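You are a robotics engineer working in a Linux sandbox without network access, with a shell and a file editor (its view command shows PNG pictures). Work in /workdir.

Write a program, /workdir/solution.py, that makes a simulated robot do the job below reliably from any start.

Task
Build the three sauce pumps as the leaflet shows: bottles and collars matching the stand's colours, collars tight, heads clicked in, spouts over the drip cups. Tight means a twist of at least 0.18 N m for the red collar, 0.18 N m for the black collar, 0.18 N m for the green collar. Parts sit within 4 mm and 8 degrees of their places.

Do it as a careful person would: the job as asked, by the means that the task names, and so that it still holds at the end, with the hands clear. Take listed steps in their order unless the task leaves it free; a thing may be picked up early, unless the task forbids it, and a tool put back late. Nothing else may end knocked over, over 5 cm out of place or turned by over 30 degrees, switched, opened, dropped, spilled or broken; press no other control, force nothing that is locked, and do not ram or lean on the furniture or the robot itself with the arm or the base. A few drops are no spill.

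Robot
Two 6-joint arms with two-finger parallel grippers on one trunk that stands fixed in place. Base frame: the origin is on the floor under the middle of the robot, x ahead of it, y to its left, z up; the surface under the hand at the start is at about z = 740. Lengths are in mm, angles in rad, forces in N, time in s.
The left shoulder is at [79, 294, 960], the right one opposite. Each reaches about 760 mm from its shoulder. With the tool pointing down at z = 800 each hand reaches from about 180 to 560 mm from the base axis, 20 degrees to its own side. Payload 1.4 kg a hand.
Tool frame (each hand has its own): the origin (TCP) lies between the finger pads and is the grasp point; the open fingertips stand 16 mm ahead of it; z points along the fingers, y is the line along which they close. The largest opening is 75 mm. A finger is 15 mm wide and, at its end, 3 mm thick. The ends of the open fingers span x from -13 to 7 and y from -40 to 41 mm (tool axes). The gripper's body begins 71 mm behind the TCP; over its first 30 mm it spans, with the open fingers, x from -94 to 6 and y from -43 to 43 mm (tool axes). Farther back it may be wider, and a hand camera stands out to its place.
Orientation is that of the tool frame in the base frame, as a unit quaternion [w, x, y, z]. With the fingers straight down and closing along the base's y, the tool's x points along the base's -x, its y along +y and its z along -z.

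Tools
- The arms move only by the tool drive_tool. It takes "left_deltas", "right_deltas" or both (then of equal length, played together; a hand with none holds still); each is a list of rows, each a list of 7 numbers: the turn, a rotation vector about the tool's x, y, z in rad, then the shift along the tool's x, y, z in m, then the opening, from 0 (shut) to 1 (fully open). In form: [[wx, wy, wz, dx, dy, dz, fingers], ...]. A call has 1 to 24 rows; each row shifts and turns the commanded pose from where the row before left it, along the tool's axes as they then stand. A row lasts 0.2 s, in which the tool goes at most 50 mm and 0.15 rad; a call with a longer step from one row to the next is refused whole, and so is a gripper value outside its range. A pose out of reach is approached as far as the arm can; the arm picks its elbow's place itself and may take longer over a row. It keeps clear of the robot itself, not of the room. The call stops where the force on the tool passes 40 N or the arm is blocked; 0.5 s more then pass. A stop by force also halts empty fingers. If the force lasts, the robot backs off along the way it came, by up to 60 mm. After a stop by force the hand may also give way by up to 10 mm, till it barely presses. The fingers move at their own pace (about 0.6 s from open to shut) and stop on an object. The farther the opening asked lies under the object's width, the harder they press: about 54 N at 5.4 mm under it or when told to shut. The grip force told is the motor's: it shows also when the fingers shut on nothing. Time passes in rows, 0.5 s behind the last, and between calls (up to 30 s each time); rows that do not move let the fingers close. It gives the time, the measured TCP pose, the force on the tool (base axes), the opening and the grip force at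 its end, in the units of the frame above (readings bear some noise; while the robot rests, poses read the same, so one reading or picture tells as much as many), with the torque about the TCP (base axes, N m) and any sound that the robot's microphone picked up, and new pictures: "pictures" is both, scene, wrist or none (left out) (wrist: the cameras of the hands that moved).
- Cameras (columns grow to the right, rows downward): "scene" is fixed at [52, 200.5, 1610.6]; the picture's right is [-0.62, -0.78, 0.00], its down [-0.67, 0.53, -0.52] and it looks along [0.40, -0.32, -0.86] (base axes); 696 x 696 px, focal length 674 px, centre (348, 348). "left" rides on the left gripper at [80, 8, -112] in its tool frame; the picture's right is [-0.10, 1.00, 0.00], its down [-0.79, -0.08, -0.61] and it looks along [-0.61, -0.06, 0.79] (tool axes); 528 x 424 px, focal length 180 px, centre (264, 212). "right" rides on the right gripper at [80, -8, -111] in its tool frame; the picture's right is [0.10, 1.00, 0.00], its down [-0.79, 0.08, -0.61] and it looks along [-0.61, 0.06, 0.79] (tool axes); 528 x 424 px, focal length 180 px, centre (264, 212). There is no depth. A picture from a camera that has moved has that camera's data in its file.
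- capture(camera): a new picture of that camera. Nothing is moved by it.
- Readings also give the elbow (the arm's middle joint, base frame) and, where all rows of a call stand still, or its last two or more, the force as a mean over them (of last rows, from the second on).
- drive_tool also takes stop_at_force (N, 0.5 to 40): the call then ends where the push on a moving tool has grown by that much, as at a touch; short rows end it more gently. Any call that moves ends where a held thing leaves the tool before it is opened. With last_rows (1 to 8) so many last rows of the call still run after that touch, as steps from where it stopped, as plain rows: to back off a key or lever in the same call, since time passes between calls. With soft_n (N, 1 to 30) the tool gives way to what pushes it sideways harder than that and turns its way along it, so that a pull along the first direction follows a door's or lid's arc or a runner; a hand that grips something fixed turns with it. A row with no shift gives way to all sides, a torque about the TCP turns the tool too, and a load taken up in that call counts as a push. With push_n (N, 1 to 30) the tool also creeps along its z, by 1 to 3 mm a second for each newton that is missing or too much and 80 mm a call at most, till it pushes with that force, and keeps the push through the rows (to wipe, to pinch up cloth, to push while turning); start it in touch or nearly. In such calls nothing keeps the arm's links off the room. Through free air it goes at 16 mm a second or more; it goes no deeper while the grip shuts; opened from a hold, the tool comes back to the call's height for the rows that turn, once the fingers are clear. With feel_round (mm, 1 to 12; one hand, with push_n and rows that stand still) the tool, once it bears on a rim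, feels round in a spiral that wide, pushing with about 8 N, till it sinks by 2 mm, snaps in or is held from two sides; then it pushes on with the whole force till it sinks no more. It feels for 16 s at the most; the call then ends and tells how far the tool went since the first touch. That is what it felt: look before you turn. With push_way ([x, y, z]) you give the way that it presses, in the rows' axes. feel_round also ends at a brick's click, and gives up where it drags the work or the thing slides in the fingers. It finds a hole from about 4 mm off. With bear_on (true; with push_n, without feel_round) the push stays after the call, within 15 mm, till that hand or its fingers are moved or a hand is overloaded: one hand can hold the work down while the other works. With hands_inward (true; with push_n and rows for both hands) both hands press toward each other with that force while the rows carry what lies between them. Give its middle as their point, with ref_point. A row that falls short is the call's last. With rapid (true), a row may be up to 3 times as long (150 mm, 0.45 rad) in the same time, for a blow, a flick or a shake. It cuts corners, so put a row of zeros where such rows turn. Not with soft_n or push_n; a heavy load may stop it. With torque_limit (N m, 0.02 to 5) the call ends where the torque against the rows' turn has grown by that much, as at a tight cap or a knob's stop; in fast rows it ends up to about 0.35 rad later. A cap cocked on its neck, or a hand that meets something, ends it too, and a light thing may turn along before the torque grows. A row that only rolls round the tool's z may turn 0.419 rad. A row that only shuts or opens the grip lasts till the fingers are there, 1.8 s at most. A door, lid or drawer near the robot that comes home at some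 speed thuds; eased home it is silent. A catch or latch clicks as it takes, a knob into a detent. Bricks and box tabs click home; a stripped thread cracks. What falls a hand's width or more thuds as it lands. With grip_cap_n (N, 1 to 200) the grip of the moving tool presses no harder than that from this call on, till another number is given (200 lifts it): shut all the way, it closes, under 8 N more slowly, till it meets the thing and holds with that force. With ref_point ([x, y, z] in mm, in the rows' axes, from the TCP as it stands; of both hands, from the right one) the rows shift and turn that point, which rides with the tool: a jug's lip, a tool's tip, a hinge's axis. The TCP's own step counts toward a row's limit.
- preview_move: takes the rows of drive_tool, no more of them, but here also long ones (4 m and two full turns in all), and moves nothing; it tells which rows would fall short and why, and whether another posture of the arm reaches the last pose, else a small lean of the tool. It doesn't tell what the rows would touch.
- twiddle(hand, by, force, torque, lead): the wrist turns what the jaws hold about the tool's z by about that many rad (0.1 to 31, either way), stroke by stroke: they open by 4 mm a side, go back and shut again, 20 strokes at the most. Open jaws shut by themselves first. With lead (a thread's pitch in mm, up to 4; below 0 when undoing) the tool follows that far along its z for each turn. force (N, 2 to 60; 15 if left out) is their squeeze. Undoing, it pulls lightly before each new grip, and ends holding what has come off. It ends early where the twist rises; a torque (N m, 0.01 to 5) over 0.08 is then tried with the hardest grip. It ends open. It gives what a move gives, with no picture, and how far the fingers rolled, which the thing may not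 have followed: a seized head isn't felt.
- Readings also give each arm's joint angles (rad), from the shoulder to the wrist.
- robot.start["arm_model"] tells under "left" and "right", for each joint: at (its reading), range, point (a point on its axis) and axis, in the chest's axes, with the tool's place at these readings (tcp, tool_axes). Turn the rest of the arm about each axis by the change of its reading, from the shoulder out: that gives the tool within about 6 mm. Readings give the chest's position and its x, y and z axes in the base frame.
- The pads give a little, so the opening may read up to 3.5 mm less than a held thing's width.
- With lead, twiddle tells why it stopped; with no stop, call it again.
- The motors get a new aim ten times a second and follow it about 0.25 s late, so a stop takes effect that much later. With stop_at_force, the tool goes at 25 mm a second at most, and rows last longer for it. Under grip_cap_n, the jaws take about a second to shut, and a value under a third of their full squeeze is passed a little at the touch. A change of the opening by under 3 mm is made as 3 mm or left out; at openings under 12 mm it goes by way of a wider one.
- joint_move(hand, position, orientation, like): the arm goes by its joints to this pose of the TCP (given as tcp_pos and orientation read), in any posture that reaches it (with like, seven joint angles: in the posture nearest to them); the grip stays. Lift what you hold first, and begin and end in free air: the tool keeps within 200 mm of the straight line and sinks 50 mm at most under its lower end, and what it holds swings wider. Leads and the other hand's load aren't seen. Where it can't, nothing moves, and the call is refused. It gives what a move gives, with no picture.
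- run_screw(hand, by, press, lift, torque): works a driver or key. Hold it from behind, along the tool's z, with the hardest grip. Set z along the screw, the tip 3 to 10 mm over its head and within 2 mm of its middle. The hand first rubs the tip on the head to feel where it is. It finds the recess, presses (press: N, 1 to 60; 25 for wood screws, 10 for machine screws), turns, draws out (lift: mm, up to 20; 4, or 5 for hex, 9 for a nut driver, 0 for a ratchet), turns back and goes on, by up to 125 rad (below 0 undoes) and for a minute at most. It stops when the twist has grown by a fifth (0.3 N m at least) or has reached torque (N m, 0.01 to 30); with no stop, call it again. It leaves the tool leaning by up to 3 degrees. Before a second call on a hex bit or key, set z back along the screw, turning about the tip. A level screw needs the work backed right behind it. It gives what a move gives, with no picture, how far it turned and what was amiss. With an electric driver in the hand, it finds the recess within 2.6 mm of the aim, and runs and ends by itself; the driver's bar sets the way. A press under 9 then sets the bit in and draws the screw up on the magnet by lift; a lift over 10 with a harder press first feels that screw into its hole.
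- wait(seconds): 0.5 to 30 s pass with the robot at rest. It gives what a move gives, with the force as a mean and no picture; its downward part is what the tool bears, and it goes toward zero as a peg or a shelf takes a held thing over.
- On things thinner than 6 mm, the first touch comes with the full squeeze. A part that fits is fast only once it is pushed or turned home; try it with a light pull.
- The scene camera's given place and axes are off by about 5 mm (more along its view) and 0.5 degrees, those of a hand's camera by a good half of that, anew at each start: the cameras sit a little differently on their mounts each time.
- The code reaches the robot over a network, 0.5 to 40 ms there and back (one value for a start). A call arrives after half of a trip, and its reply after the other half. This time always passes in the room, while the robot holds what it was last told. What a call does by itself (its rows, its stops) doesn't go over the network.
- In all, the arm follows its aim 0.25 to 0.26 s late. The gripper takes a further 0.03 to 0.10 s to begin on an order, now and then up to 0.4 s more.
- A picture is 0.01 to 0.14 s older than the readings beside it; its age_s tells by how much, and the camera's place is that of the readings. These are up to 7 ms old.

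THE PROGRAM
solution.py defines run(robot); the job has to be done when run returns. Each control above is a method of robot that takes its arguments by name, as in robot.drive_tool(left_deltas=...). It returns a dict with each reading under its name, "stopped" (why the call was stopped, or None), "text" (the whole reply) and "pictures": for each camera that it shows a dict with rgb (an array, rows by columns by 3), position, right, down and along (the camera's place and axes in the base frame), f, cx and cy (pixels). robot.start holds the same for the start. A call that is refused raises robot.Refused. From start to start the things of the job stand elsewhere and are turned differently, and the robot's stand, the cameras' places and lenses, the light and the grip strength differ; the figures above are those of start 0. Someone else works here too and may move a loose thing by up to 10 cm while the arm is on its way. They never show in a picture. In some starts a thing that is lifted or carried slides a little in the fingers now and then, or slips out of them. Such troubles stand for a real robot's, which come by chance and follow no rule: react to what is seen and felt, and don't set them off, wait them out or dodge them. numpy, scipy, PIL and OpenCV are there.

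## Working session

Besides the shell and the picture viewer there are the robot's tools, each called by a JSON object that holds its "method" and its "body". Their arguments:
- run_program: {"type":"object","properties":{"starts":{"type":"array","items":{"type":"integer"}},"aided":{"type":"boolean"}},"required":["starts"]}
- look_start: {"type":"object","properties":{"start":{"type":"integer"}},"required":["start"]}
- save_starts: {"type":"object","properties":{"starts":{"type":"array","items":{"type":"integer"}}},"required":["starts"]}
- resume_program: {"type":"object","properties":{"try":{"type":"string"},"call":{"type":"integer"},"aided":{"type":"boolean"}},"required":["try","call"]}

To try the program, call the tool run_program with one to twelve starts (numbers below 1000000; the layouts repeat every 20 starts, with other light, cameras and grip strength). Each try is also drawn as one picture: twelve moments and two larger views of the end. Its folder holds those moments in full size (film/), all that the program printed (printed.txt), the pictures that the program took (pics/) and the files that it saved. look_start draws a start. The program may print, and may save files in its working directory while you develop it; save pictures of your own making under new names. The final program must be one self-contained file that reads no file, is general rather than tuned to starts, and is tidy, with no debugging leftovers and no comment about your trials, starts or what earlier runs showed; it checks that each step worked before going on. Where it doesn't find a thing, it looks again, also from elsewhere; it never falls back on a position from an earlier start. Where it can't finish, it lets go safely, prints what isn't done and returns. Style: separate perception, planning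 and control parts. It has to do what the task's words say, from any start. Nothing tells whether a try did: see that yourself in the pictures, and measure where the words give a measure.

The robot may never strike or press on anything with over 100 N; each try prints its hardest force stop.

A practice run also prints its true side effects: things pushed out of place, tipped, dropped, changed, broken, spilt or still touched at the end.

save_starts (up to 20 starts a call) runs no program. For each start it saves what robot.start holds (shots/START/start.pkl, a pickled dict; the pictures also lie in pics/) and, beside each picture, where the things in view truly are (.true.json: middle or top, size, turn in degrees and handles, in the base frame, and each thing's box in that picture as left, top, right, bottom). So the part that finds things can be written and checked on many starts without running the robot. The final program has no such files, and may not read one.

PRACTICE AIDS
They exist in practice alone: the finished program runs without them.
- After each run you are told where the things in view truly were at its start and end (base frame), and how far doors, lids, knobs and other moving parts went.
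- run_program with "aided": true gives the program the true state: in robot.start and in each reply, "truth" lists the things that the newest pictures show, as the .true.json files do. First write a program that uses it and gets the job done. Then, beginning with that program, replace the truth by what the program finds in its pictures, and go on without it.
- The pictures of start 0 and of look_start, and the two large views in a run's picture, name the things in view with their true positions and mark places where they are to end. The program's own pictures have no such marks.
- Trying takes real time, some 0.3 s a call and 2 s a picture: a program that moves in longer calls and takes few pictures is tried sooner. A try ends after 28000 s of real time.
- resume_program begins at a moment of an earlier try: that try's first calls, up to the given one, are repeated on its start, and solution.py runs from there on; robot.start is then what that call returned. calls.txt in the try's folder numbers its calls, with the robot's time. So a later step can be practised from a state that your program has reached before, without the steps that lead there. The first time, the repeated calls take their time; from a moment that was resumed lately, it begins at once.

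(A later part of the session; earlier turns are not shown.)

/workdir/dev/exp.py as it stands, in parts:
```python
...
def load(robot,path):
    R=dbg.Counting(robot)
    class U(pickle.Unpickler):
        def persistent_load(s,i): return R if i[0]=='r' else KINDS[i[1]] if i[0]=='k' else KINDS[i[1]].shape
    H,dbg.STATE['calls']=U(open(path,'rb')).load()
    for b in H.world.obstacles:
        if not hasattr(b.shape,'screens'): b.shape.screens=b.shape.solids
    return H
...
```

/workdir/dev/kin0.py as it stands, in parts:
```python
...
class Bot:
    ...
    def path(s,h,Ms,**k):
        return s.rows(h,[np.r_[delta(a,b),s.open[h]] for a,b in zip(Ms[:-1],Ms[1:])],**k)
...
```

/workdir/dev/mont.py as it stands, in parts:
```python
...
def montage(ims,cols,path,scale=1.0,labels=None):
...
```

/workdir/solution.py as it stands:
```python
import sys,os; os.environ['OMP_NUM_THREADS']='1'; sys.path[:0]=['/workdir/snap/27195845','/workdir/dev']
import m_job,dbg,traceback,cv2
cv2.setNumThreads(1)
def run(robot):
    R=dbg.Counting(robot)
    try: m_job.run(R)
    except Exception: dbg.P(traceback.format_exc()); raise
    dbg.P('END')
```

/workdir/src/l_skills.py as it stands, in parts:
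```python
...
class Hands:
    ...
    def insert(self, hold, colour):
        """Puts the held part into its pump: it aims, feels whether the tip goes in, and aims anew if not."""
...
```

```bash
cd /workdir && cat src/j_control.py src/k_looking.py src/m_job.py
```

```text
from i_plans import *

# ======================================================================================================================
# Control
# ======================================================================================================================

HOME = np.array([-0.75, -0.1, 1.75, 1.2, 1.57, -0.4])
LIGHT_PUSH, SINK_PER_ROW = 3.0, 1.9


class Setback(Exception):
    """A step did not come off; the job looks again, about the place if one is given, and tries anew."""

    def __init__(self, reason, place=None):
        super().__init__(reason)
        self.place = place


def reading_pose(reply, name):
    w, x, y, z = reply[f"{name}_orientation"]
    return frame(Rotation.from_quat([x, y, z, w]).as_matrix(), reply[f"{name}_tcp_pos"])


class Controller:
    """Drives the arms to poses on the board and keeps the world's record of them up to date."""

    def __init__(self, robot, world):
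        self.robot, self.world = robot, world
        self.fingers = {arm: min(1.0, robot.start[f"{arm.name}_opening"] / MAX_OPENING) for arm in world.arms}
        self.reply = self._note(robot.start)
        for arm in world.arms:
            arm.mount = inverse(reading_pose(robot.start, arm.name)) @ picture_pose(robot.start["pictures"][arm.name])

    def _note(self, reply):
        for arm in self.world.arms:
            arm.q = arm.chain.sharpen(np.delete(reply[f"{arm.name}_joint angles"], 2), reply[f"{arm.name}_tcp_pos"])
            arm.opening = reply[f"{arm.name}_opening"]
            if arm.held:
                arm.held.pose = arm.tool @ arm.in_hand
        return reply

    def picture(self, camera):
        return self.robot.capture(camera=camera)["pictures"][camera]

    def force(self, arm):
        return np.array(self.reply.get(f"{arm.name}_mean force") or self.reply[f"{arm.name}_wrist_force"])

    def twist(self, arm):
        return self.reply[f"{arm.name}_wrist_torque"][2]

    def _listen(self, arm):
        """A head that the hand works on snaps as it goes home, and pops as it comes out again."""
        sounds = re.findall(r"snap|click|pop", self.reply["text"].partition("heard")[2])
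        heads = [part for part in self.world.parts if part.kind is HEAD and part.station]
        if sounds and heads:
            min(heads, key=lambda head: norm(head.pose[:3, 3] - arm.tool[:3, 3])).fast = sounds[-1] != "pop"

    @staticmethod
    def check_reach(arm, steps):
        """Refuses rows that would stretch the arm out, since it cannot be steered there."""
        poses = itertools.accumulate(frame(rot(steps[:, :3]), steps[:, 3:]), np.matmul, initial=arm.chain.forward(arm.q))
        bend = arm.chain.inverse(np.array(list(poses)))[0][:, 2] - ELBOW_SET
        if bend.min() < min(bend[0] - 0.02, LEAST_BEND - 0.06):
            raise Setback("out of reach")

    def drive(self, arm, steps, **options):
        """Plays rows of turn and shift, in rad and mm."""
        self.check_reach(arm, np.asarray(steps))
        rows = [[*map(float, step[:3]), *map(float, step[3:] / 1000), self.fingers[arm]] for step in np.asarray(steps)]
        for first in range(0, len(rows), 24):
            try:
                reply = self.robot.drive_tool(**{f"{arm.name}_deltas": rows[first:first + 24]}, **options)
            except self.robot.Refused as refusal:
                raise Setback(str(refusal)) from refusal
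            self.reply = self._note(reply)
            self._listen(arm)
            self._check_hold(arm)
            if reply["stopped"]:
                raise Setback(reply["stopped"], arm.tool[:3, 3])
            if "would meet" in reply["text"]:
                raise Setback("the robot is in its own way")

    def _check_hold(self, arm):
        part = arm.held
        if part and arm.opening < 2.5:
            self.world.parts.remove(part)
            arm.held = None
            raise Setback(f"the {part.kind} has left the hand", part.middle)
        if part and arm.opening < arm.held_width - 4:
            arm.held_width = arm.opening
            raise Setback(f"the {part.kind} has shifted in the hand")

    def rest(self, arm, rows=2, **options):
        self.drive(arm, np.zeros((rows, 6)), **options)

    def set_fingers(self, arm, width, **options):
        self.fingers[arm] = float(np.clip(width / MAX_OPENING, 0, 1))
        self.rest(arm, 1, **options)

    def shut(self, arm, force):
        self.set_fingers(arm, 0, grip_cap_n=force)
        self.rest(arm)

    def release(self, arm, width):
        arm.held = None
        self.set_fingers(arm, width)
        self.rest(arm)

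    @staticmethod
    def steps_along(arm, postures, pace, gentle=True):
        """Rows that lead through closely spaced postures at a pace in mm a row, starting and ending gently."""
        poses = arm.chain.forward(postures)
        small = pose_step(poses[:-1], poses[1:])
        length = np.r_[0, np.cumsum(np.maximum(norm(small[:, 3:]), min(pace, 40) / 0.12 * norm(small[:, :3])))] + 1e-9
        marks = [0.0]
        while marks[-1] < length[-1]:
            room = min(marks[-1], length[-1] - marks[-1])
            marks.append(marks[-1] + (min(pace, 8 + 0.7 * room) if gentle else pace))
        marks = np.array(marks) * length[-1] / marks[-1]
        poses = arm.chain.forward(np.stack([np.interp(marks, length, column) for column in postures.T], -1))
        local = inverse(poses[:-1]) @ poses[1:]
        return np.c_[rotvec(local[:, :3, :3]), local[:, :3, 3]]

    def follow(self, arm, path, pace=40.0):
        """Goes through free air along straight ways between postures."""
        fine = np.vstack([np.linspace(a, b, 40) for a, b in zip([arm.q, *path[1:]], path[1:])])
        self.drive(arm, self.steps_along(arm, fine, pace))
        if joint_way(arm.q, path[-1]) > 14:
            self.drive(arm, self.steps_along(arm, np.linspace(arm.q, path[-1], 10), pace))

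    def go(self, arm, posture):
        """Takes the arm to a posture by a free way, with the other arm out of it."""
        if posture is not HOME:
            self.park(self.world.other(arm))
        path = plan_path(Space(self.world, arm), posture)
        if path is None:
            raise Setback("no free way")
        self.follow(arm, path)

    def park(self, arm):
        if joint_way(arm.q, HOME) > 60:
            self.go(arm, HOME)

    def glide(self, arm, goal, pace=15.0, **options):
        """Moves the tool straight to a pose."""
        if arm.model.solve(goal)[1] < -0.03:
            raise Setback("out of reach")
        start, end = arm.chain.forward(np.array([arm.q, arm.readings_for(goal)]))
        postures = arm.chain.inverse(blend(start, end, np.linspace(0, 1, 12)))[0]
        self.drive(arm, self.steps_along(arm, postures, pace, pace > 8), **options)

    def settle(self, arm, goal, tolerance=1.0, tries=3):
        """Glides to a pose in free air, and on till the readings agree with it."""
        for _ in range(tries):
            way, turn = gap_between(arm.tool, goal)
            if way < tolerance and turn < tolerance * 0.6 * DEG:
                return
            self.glide(arm, goal)

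    @staticmethod
    def downward(arm, force):
        """The options of a call that pushes straight down."""
        return {"push_n": force, "push_way": [float(v) for v in -arm.tool[2, :3]]}

    def press(self, arm, force, rows):
        self.rest(arm, rows, **self.downward(arm, force))

    def sink(self, arm, distance):
        """Lowers the tool with a light push till it has gone that far or is held up; gives how far it went."""
        start, gone = arm.tool[2, 3], 0.0
        while gone < distance - 1.5:
            rows = int(np.clip((distance - gone) / SINK_PER_ROW + 0.5, 2, 12))
            self.press(arm, LIGHT_PUSH, rows)
            before, gone = gone, start - arm.tool[2, 3]
            P('  sink', rows, gone - before, self.force(arm))  #dbg
            if gone - before < 0.4 * SINK_PER_ROW * rows:
                break
        return gone

    def swing(self, arm, centre, angle, rise=0.0):
        """Turns the tool about the vertical through a point, and lets it rise or sink meanwhile."""
        shares = np.linspace(0, 1, int(abs(angle) / 0.1) + 3)[1:]
        poses = [shift(t * rise * EZ) @ turned(arm.tool, rot(t * angle * EZ), centre) for t in shares]
        self.drive(arm, self.steps_along(arm, np.array([arm.q, *map(arm.readings_for, poses)]), 40, False))
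from j_control import *

# ======================================================================================================================
# Control: looking
# ======================================================================================================================

WORK_LOW, WORK_HIGH = np.array([-232.0, -470, -9]), np.array([262.0, 450, 135])
ROOM_LOW, ROOM_HIGH = np.array([-260.0, -560, -6]), np.array([330.0, 660, 230])


def grid_over(low, high, step=40.0):
    x, y = np.meshgrid(np.arange(low[0], high[0] + 1, step), np.arange(low[1], high[1] + 1, step))
    return np.stack([x, y, 0 * x + 10], -1).reshape(-1, 3)


class Lookout:
    """Takes pictures, moving the hands for them where need be, and brings the world's record in line with them."""

    def __init__(self, control, random):
        self.control, self.world, self.random = control, control.world, random
        self.last_view = {}

    def look(self, arm, *unsure):
        """A hand camera's view, located by what rests in it, the unsure parts aside."""
        before = arm.tool  #dbg
        view = self.last_view[arm] = hand_view(self.world, arm, self.control.picture(arm.name), unsure)
        P('  look' if view.located else 'NOT LOCATED', arm.name[0], view.fit.count, view.fit.support, pose_step(before, arm.tool) * D6)  #dbg
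        return view

    def glance(self, arm):
        """A hand camera's view, placed by the readings alone."""
        return View(self.control.picture(arm.name), arm.tool @ arm.mount,
                    GRIPPER.bodies(inverse(arm.mount), arm.opening)[:3])

    def look_from_above(self):
        view = scene_view(self.world, self.control.picture("scene"))
        follow_board(self.world, view)
        return view

    def find_mount(self, arm):
        pictures, openings = [], []
        for width in (MAX_OPENING, 25):
            self.control.set_fingers(arm, width)
            self.control.rest(arm)
            pictures.append(self.control.picture(arm.name))
            openings.append(arm.opening)
        arm.mount = fit_mount(arm, pictures, openings).pose

    def look_around(self, points, count, heights=(160, 240), arms=None, earlier=()):
        """Views of these points from new sides, by whichever hand gets the better ones."""
        views, bodies = [], self.world.bodies()

        def seen_from(view):
            quality = sight_quality(view, points, view.pose, view.covered(view.robot, 8))
            return view.eye, quality * in_sight(bodies, view.eye, points)

        seen = [seen_from(view) for view in earlier]
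        for _ in range(count):
            options = [(gain * (1 if joint_way(arm.q, HOME) > 60 else 0.6), arm, q) for arm in arms or self.world.arms
                       for q, gain in plan_look(self.world, arm, self.last_view[arm], points, seen, heights, self.random)]
            for _, arm, q in sorted(options, key=lambda option: -option[0])[:8]:
                try:
                    self.control.go(arm, q)
                except Setback:
                    continue
                view = self.look(arm)
                seen.append(seen_from(view))
                if view.located:
                    views.append(view)
                break
        return views

    def survey(self):
        """Calibrates the arms and finds the leaflet, the heaps and the parts."""
        world, (left, right) = self.world, self.world.arms
        first = scene_view(world, self.control.robot.start["pictures"]["scene"])
        locate_scene_camera(world, first)
        behind = Shape(UNKNOWN).box((BOARD_HALF[0] + 30, -600, TABLE_Z), (400, 600, 300)).finish()
        beside = Shape(UNKNOWN).box((-300, BOARD_HALF[1] + 70, TABLE_Z), (400, 700, 190)).finish()
        world.unseen = [Body(behind, np.eye(4)), Body(beside, np.eye(4))]
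        views = []
        for arm in world.arms:
            self.find_mount(arm)
            views.append(self.look(arm))
        views, points = [view for view in views if view.located], grid_over(WORK_LOW + 40, WORK_HIGH - 30)
        views += self.look_around(points[points[:, 1] > 80], 6, (190, 260), [left], views)
        views += self.look_around(points[points[:, 1] < 200], 2, (190, 260), [right], views)
        views += self.look_around(points[points[:, 1] < 200], 7, (150, 230), [right], views)
        self.control.park(right)
        views.append(scene_view(world, self.control.picture("scene")))
        locate_scene_camera(world, views[-1])
        first.pose = world.scene_pose
        leaflet = find_leaflet(views + [first])
        world.obstacles, world.unseen = ([leaflet], []) if leaflet else ([], world.unseen[:1])
        find_missing(world, views, WORK_LOW, WORK_HIGH, ["bottle"])
        world.obstacles += find_heaps(world, views + [first], ROOM_LOW, ROOM_HIGH)
        find_missing(world, views, WORK_LOW, WORK_HIGH)
        P('SURVEY leaflet', leaflet and leaflet.pose[:3, 3], 'missing', *world.missing())  #dbg
        if world.missing():
            views += self.look_around(points, 5, (110, 200), earlier=views)
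            find_missing(world, views, WORK_LOW, WORK_HIGH)
            P('SURVEY missing', *world.missing())  #dbg

    def search(self, place=None):
        """Takes stock anew of the parts about a place, or of all."""
        if place is None:
            low, high, points = WORK_LOW, WORK_HIGH, grid_over(WORK_LOW + 40, WORK_HIGH - 30)
        else:
            low, high = np.maximum(place - (160, 160, 400), WORK_LOW), np.minimum(place + (160, 160, 400), WORK_HIGH)
            points = grid_over(low + 45, high - 45, 30)
        self.look_from_above()
        views = self.look_around(points, 14 if place is None else 5, (130, 230))
        for arm in self.world.arms:
            self.control.park(arm)
        views.append(self.look_from_above())
        check_loose_parts(self.world, views, low, high)
        find_missing(self.world, views, low, high + 50 * EZ)
        recognise_seated(self.world)
        P('SEARCHED', place, 'missing', *self.world.missing())  #dbg
from l_skills import *

# ======================================================================================================================
# The job
# ======================================================================================================================

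MOST_SETBACKS = 7


class Job:
    def __init__(self, robot):
        first = robot.start["pictures"]["scene"]
        self.world = World(find_board(View(first, picture_pose(first))))
        self.control = Controller(robot, self.world)
        self.lookout = Lookout(self.control, np.random.default_rng(0))
        self.hands = Hands(self.lookout)
        self.setbacks = Counter()

    def undone(self):
        """The name and the pump of each part that is not done, in the leaflet's order."""
        parts = {task: self.world.seated(*task) for task in itertools.product(FITTINGS, STATION_Y)}
        return [task for task, part in parts.items() if part is None or not is_done(part)]

    def next_task(self):
        """Within a step, the pump that is farthest from the parts comes first, and one that gave trouble last."""
        undone = self.undone()
        given_up = {colour for name, colour in undone if self.setbacks[name, colour] >= MOST_SETBACKS}
        tasks = [task for task in undone if task[1] not in given_up]
        tasks = [task for task in tasks if task[0] == tasks[0][0]]
        side = sum(np.sign(part.middle[1]) for part in self.world.loose() if tasks and part.kind.name == tasks[0][0])
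        return min(tasks, key=lambda task: (self.setbacks[task] // 2, side * STATION_Y[task[1]]), default=None)

    def choose(self, name, colour):
        """A router for the part that is best put in next."""
        def suits(part):
            return part.kind.name == name and part.kind.colour in ("", colour) and part.station is None

        def router_for(part, ignoring=()):
            return self.hands.router(part, berths_in_pump(self.world, part, colour), ignoring)

        for part in [arm.held for arm in self.world.arms if arm.held]:
            if suits(part) and self.setbacks[name, colour] % 2:
                return router_for(part)
            self.hands.set_aside(part)
        if not any(map(suits, self.world.parts)):
            self.lookout.search()
        parts, plans = sorted(filter(suits, self.world.parts), key=lambda part: part.middle[0] - 3 * part.middle[2]), []
        for router in map(router_for, parts):
            plans.append((router.plan_taking()[0], router))
            if plans[-1][0] < REGRASP_COST:
                break
        cost, router = min(plans, key=lambda plan: plan[0], default=(NO_WAY, None))
        if cost < NO_WAY:
            return router
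        for part in parts:
            for other in self.world.loose():
                if other is not part and other.distance(apply(part.pose, part.skin), 70).min() < 70:
                    if router_for(part, [other]).plan_taking()[0] < NO_WAY:
                        self.hands.set_aside(other, part.middle)
                        return router_for(part)
        raise Setback(f"no {name} can be taken", parts[0].middle if parts else None)

    def make_way(self):
        """Picks up early, and sets aside, each part that the pumps would put out of reach once they stand."""
        foreseen = [Part(kind, upright((POCKET_X, y, FITTINGS[kind.name].seat)))
                    for y in STATION_Y.values() for kind in (BOTTLES["red"], TUBE)]
        for part in sorted(self.world.loose(), key=lambda part: part.middle[0]):
            if part.kind.name not in ("drip cup", "bottle") and abs(part.middle[1]) < 220 and part.middle[0] > 0:
                try:
                    if self.hands.router(part, foreseen=foreseen).cost_of_taking() > 5:
                        P('EARLY', part.kind, part.middle)  #dbg
                        self.hands.set_aside(part)
                except Setback as setback:
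                    self.recover(setback)

    def do(self, name, colour):
        part = self.world.seated(name, colour)
        P('TASK', name, colour, 'fasten' if part else 'place')  #dbg
        if part is None:
            self.hands.insert(self.hands.carry(self.choose(name, colour)), colour)
        elif name == "collar":
            self.hands.tighten(part)
        else:
            self.hands.click_in(part)

    def recover(self, setback):
        """Gets the hands clear and takes stock where the trouble was; a part that is lost meanwhile is looked for too."""
        for _ in range(3):
            P('SETBACK', setback, setback.place)  #dbg
            try:
                self.hands.come_free()
                if setback.place is not None and not any(arm.held for arm in self.world.arms):
                    self.lookout.search(setback.place)
                return
            except Setback as further:
                setback = setback if further.place is None else further

    def build(self):
        while task := self.next_task():
            checkpoint(self, task)  #dbg
            try:
                self.do(*task)
            except Setback as setback:
                self.setbacks[task] += 1
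                self.recover(setback)

    def audit(self):
        """Looks over the stand once more; what has got out of place counts as not done."""
        shown = [part for part in self.world.parts if part.station and part.kind in (CUP, HEAD)]
        if shown:
            views = self.lookout.look_around(np.array([part.middle for part in shown]), 2, (220, 290))
            above = self.lookout.look_from_above()
            for part in shown:
                try:
                    self.hands.confirm(part, best_views(views, part, 2) + [above])
                except Setback as setback:
                    self.recover(setback)

    def finish(self):
        """Leaves nothing in the hands, and the hands clear."""
        for arm in self.world.arms:
            for _ in range(3):
                try:
                    if arm.held:
                        self.hands.set_aside(arm.held)
                    self.control.park(arm)
                    break
                except Setback as setback:
                    self.recover(Setback(str(setback)))

    def run(self):
        self.lookout.survey()
        checkpoint(self, None)  #dbg
        self.make_way()
        self.complete()

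    def complete(self):
        for _ in range(3):
            self.build()
            self.audit()
            if self.next_task() is None:
                break
        self.finish()
        for name, colour in self.undone():
            print(f"Not done: the {name} of the {colour} pump.")
        if not self.undone():
            print("All three pumps are built.")


def run(robot):
    Job(robot).run()
```

```bash
cd /workdir && python dev/mk.py final && python -c "
import ast,sys
s=open('solution.py').read(); ast.parse(s); print(len(s.splitlines()))" && grep -n "#dbg\|P(" solution.py | head; cat dev/dbg.py; cat dev/plan.py; cat dev/cache.py; cat dev/dv.py
```

```text
3125
"debug helpers for runs"
import pickle,time,os,sys,json
import numpy as np, cv2
np.set_printoptions(precision=1,suppress=True,linewidth=220)
STATE=dict(out=None,calls=0,time=0,n=0)
def P(*a):
    if STATE['out'] is None: STATE['out']=open('out.txt','a')
    print(f"[{STATE['calls']:4d} {STATE['time']:5.0f}s cpu{time.process_time():4.0f}]",*[round(float(x),2) if isinstance(x,(float,np.floating)) else x for x in a],file=STATE['out'],flush=True)
class Counting:
    def __init__(s,robot): s._r=robot; s.last=robot.start; s.truths=[(0,robot.start['truth'])] if robot.start.get('truth') else []; STATE['robot']=s
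    def __getattr__(s,k):
        v=getattr(s._r,k)
        if not callable(v) or k=='Refused': return v
        def f(**kw):
            STATE['calls']+=1; r=v(**kw); STATE['time']=r.get('time',STATE['time'])
            if k=='capture' and r.get('truth'): s.truths=s.truths[-25:]+[(STATE['calls'],r['truth'])]
            if k!='capture':
                s.last=r
                with open('replies.txt','a') as o: print(STATE['calls'],k,{a:b for a,b in kw.items() if 'deltas' not in a},'|',' '.join(l for l in r['text'].split('\n') if not l.startswith(('left_','right_','chest','time'))),file=o)
            return r
        return f
def snap(view,bodies,scene,tag,centre=None,half=70,sc=4):
    from dv import draw,around
    os.makedirs('dbg',exist_ok=True); STATE['n']+=1
    box=around(view,centre,half) if centre is not None else None
    im=draw(view,bodies,scene,sc=sc if box else 1.2,box=box,gamma=.75,r=14)
    cv2.putText(im,f"{STATE['calls']} {tag}",(4,16),0,.5,(255,255,0),1,cv2.LINE_AA)
    cv2.imwrite(f"dbg/{STATE['calls']:04d}_{STATE['n']:03d}_{tag.replace(' ','_')}.jpg",im[...,::-1])
D6=np.repeat([57.3,1],3)
def start_number():
    import re; m=re.search(r'start(\d+)',os.getcwd()); return int(m.group(1)) if m else 0
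def describe(h):
    t=h.tool; return f"{h.arm.name[0]}({t[0,3]:.0f},{t[1,3]:.0f},{t[2,3]:.0f} w{h.width:.0f} tilt{np.degrees(np.arccos(-t[2,2])):.0f})"
def tell_truth(p):
    R=STATE.get('robot')
    if R is None or not R.truths: return ''
    from dv import board0
    B=board0(start_number()); T=[(c,t) for c,L in R.truths for t in L if p.kind.name.split()[-1] in t['name'] and p.kind.colour in t['name']]
    last=[x for x in T if x[0]==R.truths[-1][0] and np.linalg.norm(x[1]['centre']-B-p.middle)<25]
    c,t=min(last or T[::-1],key=lambda x:np.linalg.norm(x[1]['centre']-B-p.middle),default=(0,None))
    return '' if t is None else f"| true-est {np.array(t['centre'])-B-p.middle} tilt {t['tilt']} (est {np.degrees(np.arccos(np.clip(p.pose[2,2],-1,1))):.0f}) yaw {t.get('yaw')} age {STATE['calls']-c}"
def kinds():
    import b_models as m
    return {str(k):k for k in m.KIT}
def checkpoint(job,task):
    import b_models as m
    K=kinds()
    class Pk(pickle.Pickler):
        def persistent_id(s,o):
            if isinstance(o,m.Kind): return ('k',str(o))
            if isinstance(o,m.Shape):
                for n,k in K.items():
                    if k.shape is o: return ('s',n)
                for n,k in enumerate([*m.GRIPPER.fingers,m.GRIPPER.palm,m.GRIPPER.camera]):
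                    if k is o: return ('g',n)
            if isinstance(o,Counting): return ('r','')
    job.control.reply={k:v for k,v in job.control.reply.items() if k!='pictures'}
    os.makedirs('cp',exist_ok=True)
    import gzip
    with gzip.open(f"cp/{STATE['calls']}.pkl",'wb',compresslevel=1) as f: Pk(f).dump((job,STATE['calls']))
def restore(path,R=None):
    import b_models as m, gzip
    K=kinds()
    class U(pickle.Unpickler):
        def persistent_load(s,i): return R if i[0]=='r' else K[i[1]] if i[0]=='k' else K[i[1]].shape if i[0]=='s' else [*m.GRIPPER.fingers,m.GRIPPER.palm,m.GRIPPER.camera][i[1]]
    job,STATE['calls']=U(gzip.open(path,'rb')).load(); return job
import sys,os; os.environ['OMP_NUM_THREADS']='1'; sys.path[:0]=['/workdir/src','/workdir/dev']
from m_job import *
import dbg,pickle,time
dbg.STATE['out']=open('/dev/null','w')
KINDS={str(k):k for k in KIT}
def known(s):
    from cache import world
    V=world(s); W=World(V.base_pose); W.arms=V.arms; L=pickle.load(open(f'/workdir/cache/p{s}.pkl','rb')); [setattr(b.shape,"screens",[]) for b in L[-1][1]]; W.obstacles=[Body(b.shape.finish(),b.pose) for b in L[-1][1]]
    W.parts=[Part(KINDS[n],p) for n,p in L[:-1]]
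    for a in W.arms: a.q=HOME.copy()
    return W
def run(s):
    W=known(s); out=[]; rng=np.random.default_rng(0)
    foreseen = [Part(kind, upright((POCKET_X, y, FITTINGS[kind.name].seat))) for y in STATION_Y.values() for kind in (BOTTLES["red"], TUBE)]
    for p in sorted(W.loose(),key=lambda p:p.middle[0]):
        if p.kind.name not in ("drip cup", "bottle") and abs(p.middle[1]) < 220 and p.middle[0] > 0:
            t=time.time(); c=Router(W,p,(),rng,foreseen=foreseen).cost_of_taking()
            if c>5:
                c2,H=Router(W,p,(),rng).aim_at_free_places().plan_taking()
                out.append(f"{s:2d} EARLY {str(p.kind):13s} at {p.middle.round()} up {p.pose[2,2]:.1f} cost {c:.1f} -> {c2:.1f} t {time.time()-t:.1f} "+' '.join(map(dbg.describe,H)))
                if H: p.pose=H[-1].part_pose
    for name in FITTINGS:
        todo=[p for p in W.parts if p.kind.name==name]
        for c in ('red','black','green'):
            ps=[p for p in todo if p.kind.colour in('',c)]
            if not ps or not all(W.stack(name,c)): continue
            p=min(ps,key=lambda p:p.middle[0]-3*p.middle[2]); todo.remove(p); t=time.time()
            G=berths_in_pump(W,p,c); cost,H=Router(W,p,G,rng).plan_taking(); t=time.time()-t
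            if cost>(8 if len(sys.argv)!=2 else -1) or t>15: out.append(f"{s:2d} {str(p.kind):13s} at {p.middle.round()} up {p.pose[2,2]:.1f} cost {cost:.1f} t {t:.1f} "+' '.join(map(dbg.describe,H)))
            p.station=c; p.fast=name in('collar','head'); p.pose=G[0].pose; p.pose=seat_of(W,p,c)
            if p.fast:
                st=plan_stroke(W,p,apply(p.pose,on_axis(9 if name=='collar' else 36.7)),41 if name=='collar' else 28,-4*np.pi if name=='collar' else 0.05)
                if st is None or name=='collar' and abs(st.angle)<1: out.append(f"{s:2d} stroke {name} {c} {st and np.degrees(st.angle)}")
    return '\n'.join(out)
if __name__=='__main__':
    for k in KINDS.values(): grips_of(k)
    from multiprocessing import Pool
    with Pool(2) as P:
        for o in P.imap(run,[int(a) for a in sys.argv[1:]] or range(20)): o and print(o,flush=True)
from replay import *
os.makedirs('/workdir/cache',exist_ok=True)
def world(s):
    p=f'/workdir/cache/w{s}.pkl'
    if not os.path.exists(p):
        W=survey(s); del W.log; pickle.dump(W,open(p,'wb'))
    return pickle.load(open(p,'rb'))
def ortho(views,z=5,res=1.0,box=(-230,260,-470,450),best=3):
    x,y=np.meshgrid(np.arange(box[1],box[0],-res),np.arange(box[3],box[2],-res),indexing='ij'); P=np.stack([x,y,0*x+z],-1)
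    ims,ws=[],[]
    for v in views:
        uv,d=v.project(P); m=sample(v.covered(v.robot,4).astype(np.uint8),uv,cv2.INTER_NEAREST)
        w=v.inside(uv,d)*(m==0)*v.focal/np.maximum(d,1)*unit(v.eye-P)[...,2]**3
        ims.append(sample(v.balanced(),uv,cv2.INTER_CUBIC)); ws.append(w)
    ws=np.array(ws)**4+1e-12; return np.clip((np.array(ims)*ws[...,None]).sum(0)/ws.sum(0)[...,None],0,255).astype(np.uint8)
"dev helpers"
import sys; sys.path+=['/workdir/src','/workdir/dev'] if any('/snap/' in p for p in sys.path) else []; sys.path[:0]=[] if '/workdir/src' in sys.path else ['/workdir/src','/workdir/dev']
import pickle,time,json,glob,os
from d_vision import *
from mont import montage
np.set_printoptions(precision=2,suppress=True,linewidth=200)
OFFS=pickle.load(open('/workdir/dev/g3.pkl','rb'))[1]
def board0(s): return np.array([490+OFFS[s%20][0],-190+OFFS[s%20][1],750.])
def start(s): return pickle.load(open(f'/workdir/shots/{s}/start.pkl','rb'))
def crop(view,sc,box,gamma=1):
    x0,y0,x1,y1=box if box is not None else (0,0,*view.size)
    M=np.array([[sc,0,(0.5-x0)*sc-0.5],[0,sc,(0.5-y0)*sc-0.5]],float)
    im=view.rgb if gamma==1 else (255*(view.rgb/255.)**gamma).astype(np.uint8)
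    return cv2.warpAffine(im,M,(int((x1-x0)*sc),int((y1-y0)*sc)),flags=cv2.INTER_CUBIC),M
def draw(view,bodies,scene,sc=2,box=None,col=(0,255,255),gamma=1,r=16):
    im,M=crop(view,sc,box,gamma)
    if bodies:
        e=Edges(view,bodies,scene)
        for p,t in zip(e.pixels@M[:,:2].T+M[:,2],e.telling): cv2.circle(im,tuple((p*16).round().astype(int)),r,col if t else (255,0,255),-1,cv2.LINE_AA,4)
    return im
def around(view,p,half):
    uv,z=view.project(np.asarray(p,float)); return (uv[0]-half,uv[1]-half,uv[0]+half,uv[1]+half)
def truth(s):
    th={}
    for c in ['scene','left','right']:
        for t in json.load(open(f'/workdir/shots/{s%20}/pics/000_{c}.true.json'))['things']: th[(t['name'],tuple(t['centre']))]=t
    return [dict(t,centre=np.array(t['centre'])-board0(s)) for t in th.values()]
def read_pose(r,h):
    o=r[h+'_orientation']; return frame(Rotation.from_quat([o[1],o[2],o[3],o[0]]).as_matrix(),r[h+'_tcp_pos'])
def read_joints(r,h): return np.delete(r[h+'_joint angles'],2)
SIDE={'left':1,'right':-1}
```

{"method": "run_program", "body": {"starts": [22,21], "aided": false}}

```text
start 22: the program ran to its end; ended at 1442 s after 1079 calls; force stops 0; side effects: none; picture: runs/037_start22/film.png
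truly, at the start (base frame, mm): red bottle middle [466.0, 60.0, 802.0], turned 15.0 degrees; pump tube middle [524.0, -357.0, 761.0], turned 112.0 degrees; spring middle [481.0, -297.0, 768.0], turned -173.0 degrees; drip cup middle [275.0, -116.0, 758.0], turned -102.0 degrees; black bottle middle [579.0, -11.0, 802.0], turned 94.0 degrees; pump tube middle [312.0, -391.0, 762.0], turned 28.0 degrees; spring middle [565.0, -246.0, 768.0], turned -33.0 degrees; drip cup middle [295.0, -22.0, 760.0], turned -147.0 degrees; green bottle middle [547.0, 108.0, 802.0], turned 175.0 degrees; pump tube middle [565.0, -450.0, 816.0], turned -90.0 degrees; spring middle [368.0, -535.0, 758.0], turned 135.0 degrees; drip cup middle [263.0, 63.0, 755.0], turned 157.0 degrees; red collar middle [380.0, 40.0, 758.0], turned -90.0 degrees; pump head middle [400.0, -330.0, 760.0], turned -96.0 degrees; black collar middle [317.0, 164.0, 758.0], turned 12.0 degrees; pump head middle [316.0, -237.0, 760.0], turned 91.0 degrees
truly, at the end (base frame, mm): red bottle middle [555.0, -66.0, 805.0], turned -180.0 degrees; pump tube middle [496.0, -220.0, 828.0], turned 37.0 degrees; drip cup middle [429.0, -140.0, 768.0], turned 34.0 degrees; black bottle middle [496.0, -140.0, 810.0], turned 179.0 degrees; pump tube middle [568.0, -64.0, 793.0], turned 105.0 degrees; spring middle [497.0, -220.0, 882.0], turned -71.0 degrees; drip cup middle [429.0, -60.0, 768.0], turned 36.0 degrees; green bottle middle [495.0, -220.0, 810.0], turned 90.0 degrees; pump tube middle [496.0, -139.0, 828.0], turned 72.0 degrees; spring middle [626.0, -53.0, 751.0], turned -92.0 degrees; drip cup middle [429.0, -220.0, 768.0], turned -80.0 degrees; red collar middle [591.0, -59.0, 773.0], turned -42.0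 degrees; pump head middle [467.0, -219.0, 897.0], turned -92.0 degrees; black collar middle [496.0, -140.0, 858.0], turned 152.0 degrees; pump head middle [640.0, -24.0, 749.0], turned 129.0 degrees; green collar middle [495.0, -220.0, 858.0], turned -3.0 degrees
Not done: the head of the red pump.

start 21: the program ran to its end; ended at 1164 s after 990 calls; force stops 0; side effects: none; picture: runs/037_start21/film.png
truly, at the start (base frame, mm): red bottle middle [535.0, 75.0, 802.0], turned 86.0 degrees; pump tube middle [370.0, -384.0, 762.0], turned -108.0 degrees; spring middle [342.0, -336.0, 768.0], turned 150.0 degrees; drip cup middle [324.0, 85.0, 758.0], turned 168.0 degrees; black bottle middle [600.0, -8.0, 802.0], turned -99.0 degrees; pump tube middle [573.0, -496.0, 762.0], turned -45.0 degrees; spring middle [343.0, -435.0, 768.0], turned 5.0 degrees; drip cup middle [491.0, -67.0, 760.0], turned -12.0 degrees; green bottle middle [624.0, 89.0, 802.0], turned 156.0 degrees; pump tube middle [642.0, -593.0, 762.0], turned -14.0 degrees; spring middle [521.0, -594.0, 768.0], turned -123.0 degrees; drip cup middle [321.0, -38.0, 757.0], turned -165.0 degrees; red collar middle [339.0, -211.0, 758.0], turned 50.0 degrees; pump head middle [421.0, -440.0, 773.0], turned -90.0 degrees; black collar middle [471.0, 8.0, 758.0], turned 105.0 degrees; pump head middle [421.0, -495.0, 773.0], turned -90.0 degrees
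truly, at the end (base frame, mm): red bottle middle [546.0, -160.0, 810.0], turned 90.0 degrees; pump tube middle [546.0, -159.0, 828.0], turned 51.0 degrees; spring middle [547.0, -159.0, 882.0], turned -56.0 degrees; drip cup middle [479.0, -320.0, 768.0], turned -68.0 degrees; black bottle middle [546.0, -240.0, 810.0], turned -90.0 degrees; pump tube middle [546.0, -239.0, 828.0], turned 144.0 degrees; spring middle [547.0, -239.0, 882.0], turned -174.0 degrees; drip cup middle [480.0, -160.0, 768.0], turned -4.0 degrees; green bottle middle [545.0, -320.0, 810.0], turned -90.0 degrees; pump tube middle [545.0, -320.0, 828.0], turned 73.0 degrees; drip cup middle [479.0, -240.0, 768.0], turned -46.0 degrees; red collar middle [546.0, -160.0, 858.0], turned 21.0 degrees; pump head middle [517.0, -240.0, 897.0], turned -88.0 degrees; black collar middle [546.0, -240.0, 858.0], turned -111.0 degrees; pump head middle [516.0, -321.0, 897.0], turned -88.0 degrees; green collar middle [545.0, -320.0, 858.0], turned -138.0 degrees
All three pumps are built.
```

View /workdir/runs/037_start22/film.png

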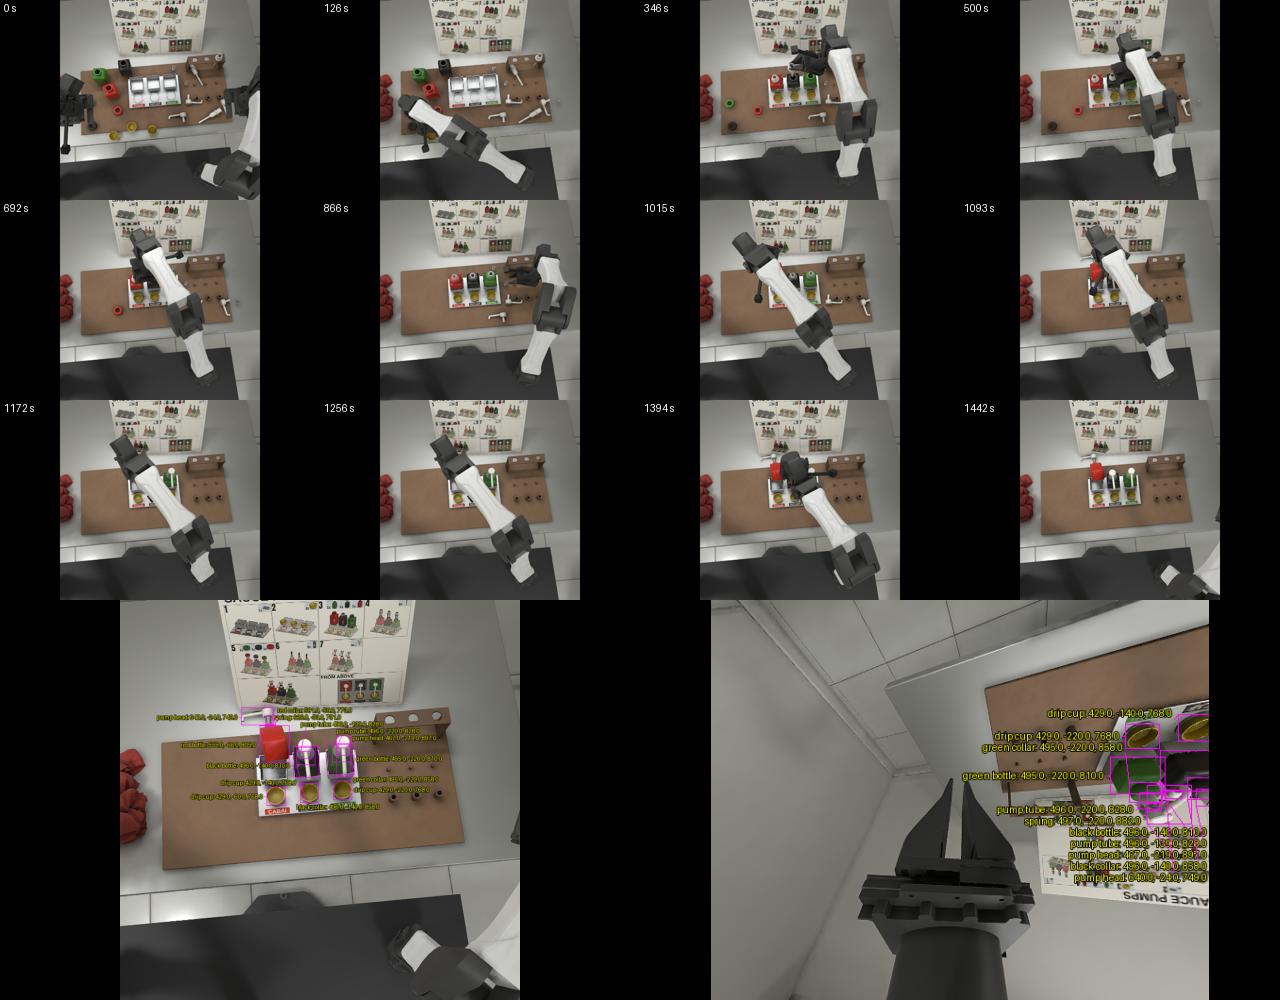

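```bash
cd /workdir && ls runs/037_start22 | head; ls runs/037_start22/pics | wc -l; tail -5 runs/037_start22/calls.txt | cut -c1-250; ls runs/037_start22/pics | tail -5
```

```text
calls.txt
film
film.png
pics
printed.txt
solution.py
702
1075 1433.8 s drive_tool
1076 1437.7 s drive_tool
1077 1437.7 s capture
1078 1441.8 s drive_tool
1079 1441.8 s capture
990_right.png
996_scene.json
996_scene.png
998_right.json
998_right.png
```

```bash
cd /workdir && awk '$2>985 && $2<1095' runs/037_start22/calls.txt | awk '{printf "%s:%s:%s ",$1,$2,substr($4,1,3)}'; echo; cat dev/mont.py; ls runs/037_start22/pics | grep png | awk -F_ '$1>830 && $1<930' | tr '\n' ' '
```

```text
783:988.6:dri 784:988.6:cap 785:993.0:dri 786:997.0:dri 787:997.0:cap 788:1001.0:dri 789:1001.0:cap 790:1002.4:dri 791:1006.3:dri 792:1006.3:cap 793:1008.3:dri 794:1008.3:cap 795:1009.2:dri 796:1010.7:dri 797:1011.6:dri 798:1012.5:dri 799:1013.5:dri 800:1015.2:dri 801:1015.2:cap 802:1017.5:dri 803:1017.5:cap 804:1021.1:dri 805:1021.1:cap 806:1026.7:dri 807:1026.7:cap 808:1030.3:dri 809:1030.3:cap 810:1034.7:dri 811:1039.1:dri 812:1039.1:cap 813:1043.5:dri 814:1043.5:cap 815:1046.6:dri 816:1049.0:dri 817:1049.0:cap 818:1049.2:cap 819:1050.3:dri 820:1051.6:dri 821:1051.6:cap 822:1052.7:dri 823:1053.6:dri 824:1053.6:cap 825:1055.0:dri 826:1055.0:cap 827:1059.6:dri 828:1059.6:cap 829:1061.0:dri 830:1061.0:cap 831:1062.3:dri 832:1062.3:cap 833:1063.1:dri 834:1063.1:cap 835:1063.8:dri 836:1063.8:cap 837:1066.0:dri 838:1067.5:dri 839:1068.5:dri 840:1069.4:dri 841:1070.7:dri 842:1071.6:dri 843:1072.9:dri 844:1072.9:cap 845:1073.1:cap 846:1075.2:dri 847:1079.4:dri 848:1079.4:cap 849:1081.3:dri 850:1081.3:cap 851:1082.2:dri 852:1083.4:dri 853:1084.3:dri 854:1084.3:cap 855:1085.2:dri 856:1085.2:cap 857:1087.6:dri 858:1089.7:dri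 859:1090.6:dri 860:1091.5:dri 861:1092.9:dri 862:1092.9:cap 863:1093.0:cap 
import numpy as np, cv2, pickle, sys
def montage(ims,cols,path,scale=1.0,labels=None):
    h=max(i.shape[0] for i in ims); w=max(i.shape[1] for i in ims); rows=(len(ims)+cols-1)//cols
    M=np.zeros((rows*h,cols*w,3),np.uint8)
    for k,i in enumerate(ims):
        i=np.ascontiguousarray(i.copy())
        if labels is not None: cv2.putText(i,str(labels[k]),(4,16),cv2.FONT_HERSHEY_SIMPLEX,0.55,(255,0,255),2)
        M[k//cols*h:k//cols*h+i.shape[0],k%cols*w:k%cols*w+i.shape[1]]=i
    if scale!=1: M=cv2.resize(M,None,fx=scale,fy=scale,interpolation=cv2.INTER_CUBIC if scale>1 else cv2.INTER_AREA)
    cv2.imwrite(path,M[...,::-1])
835_scene.png 837_right.png 839_right.png 841_right.png 843_right.png 846_left.png 848_scene.png 851_scene.png 852_right.png 855_right.png 858_right.png 860_right.png 862_right.png 864_right.png 866_right.png 868_right.png 870_right.png 878_scene.png 879_right.png 882_right.png 884_right.png 888_right.png 890_right.png 896_right.png 897_scene.png 900_scene.png 901_right.png 904_right.png 908_right.png 910_right.png 913_right.png 915_right.png 917_right.png 919_right.png 921_right.png 923_right.png 925_right.png 928_right.png 
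```

```bash
cd /workdir && cat > dev/pics.py <<'E'
import sys,glob,os,re; sys.path.insert(0,'/workdir/dev')
from mont import montage
import cv2
run,a,b,cols=sys.argv[1],int(sys.argv[2]),int(sys.argv[3]),int(sys.argv[4]); flt=sys.argv[5] if len(sys.argv)>5 else ''
F=sorted([f for f in glob.glob(f'/workdir/runs/{run}/pics/*{flt}.png') if a<=int(os.path.basename(f).split('_')[0])<=b],key=lambda f:int(os.path.basename(f).split('_')[0]))
ims=[cv2.imread(f)[...,::-1] for f in F]; ims=[cv2.resize(i[60:484,84:612],(528,424)) if i.shape[0]>500 else i for i in ims]
montage(ims,cols,'/workdir/pics/m.png',float(sys.argv[6]) if len(sys.argv)>6 else min(1,1500/528/cols),[os.path.basename(f)[:-4] for f in F]); print(len(F))
E
python - <<'E'
import json,glob,os
F=sorted(glob.glob('/workdir/runs/037_start22/pics/*.json'),key=lambda f:int(os.path.basename(f).split('_')[0]))
print(len(F), json.load(open(F[200])).keys())
import re
caps=[l.split() for l in open('/workdir/runs/037_start22/calls.txt') if 'capture' in l]
for c,f in zip(caps,F):
    if 985<float(c[1])<1060: print(c[0],c[1],os.path.basename(f),end='; ')
print(len(caps))
E
```

```text
351 dict_keys(['position', 'right', 'down', 'along', 'f', 'cx', 'cy', 'age_s'])
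784 988.6 812_right.json; 787 997.0 814_right.json; 789 1001.0 816_right.json; 792 1006.3 818_right.json; 794 1008.3 821_left.json; 801 1015.2 823_scene.json; 803 1017.5 826_right.json; 805 1021.1 828_right.json; 807 1026.7 835_scene.json; 809 1030.3 837_right.json; 812 1039.1 839_right.json; 814 1043.5 841_right.json; 817 1049.0 843_right.json; 818 1049.2 846_left.json; 821 1051.6 848_scene.json; 824 1053.6 851_scene.json; 826 1055.0 852_right.json; 828 1059.6 855_right.json; 348
```

```bash
cd /workdir && python dev/pics.py 037_start22 800 852 4
```

```text
22
```

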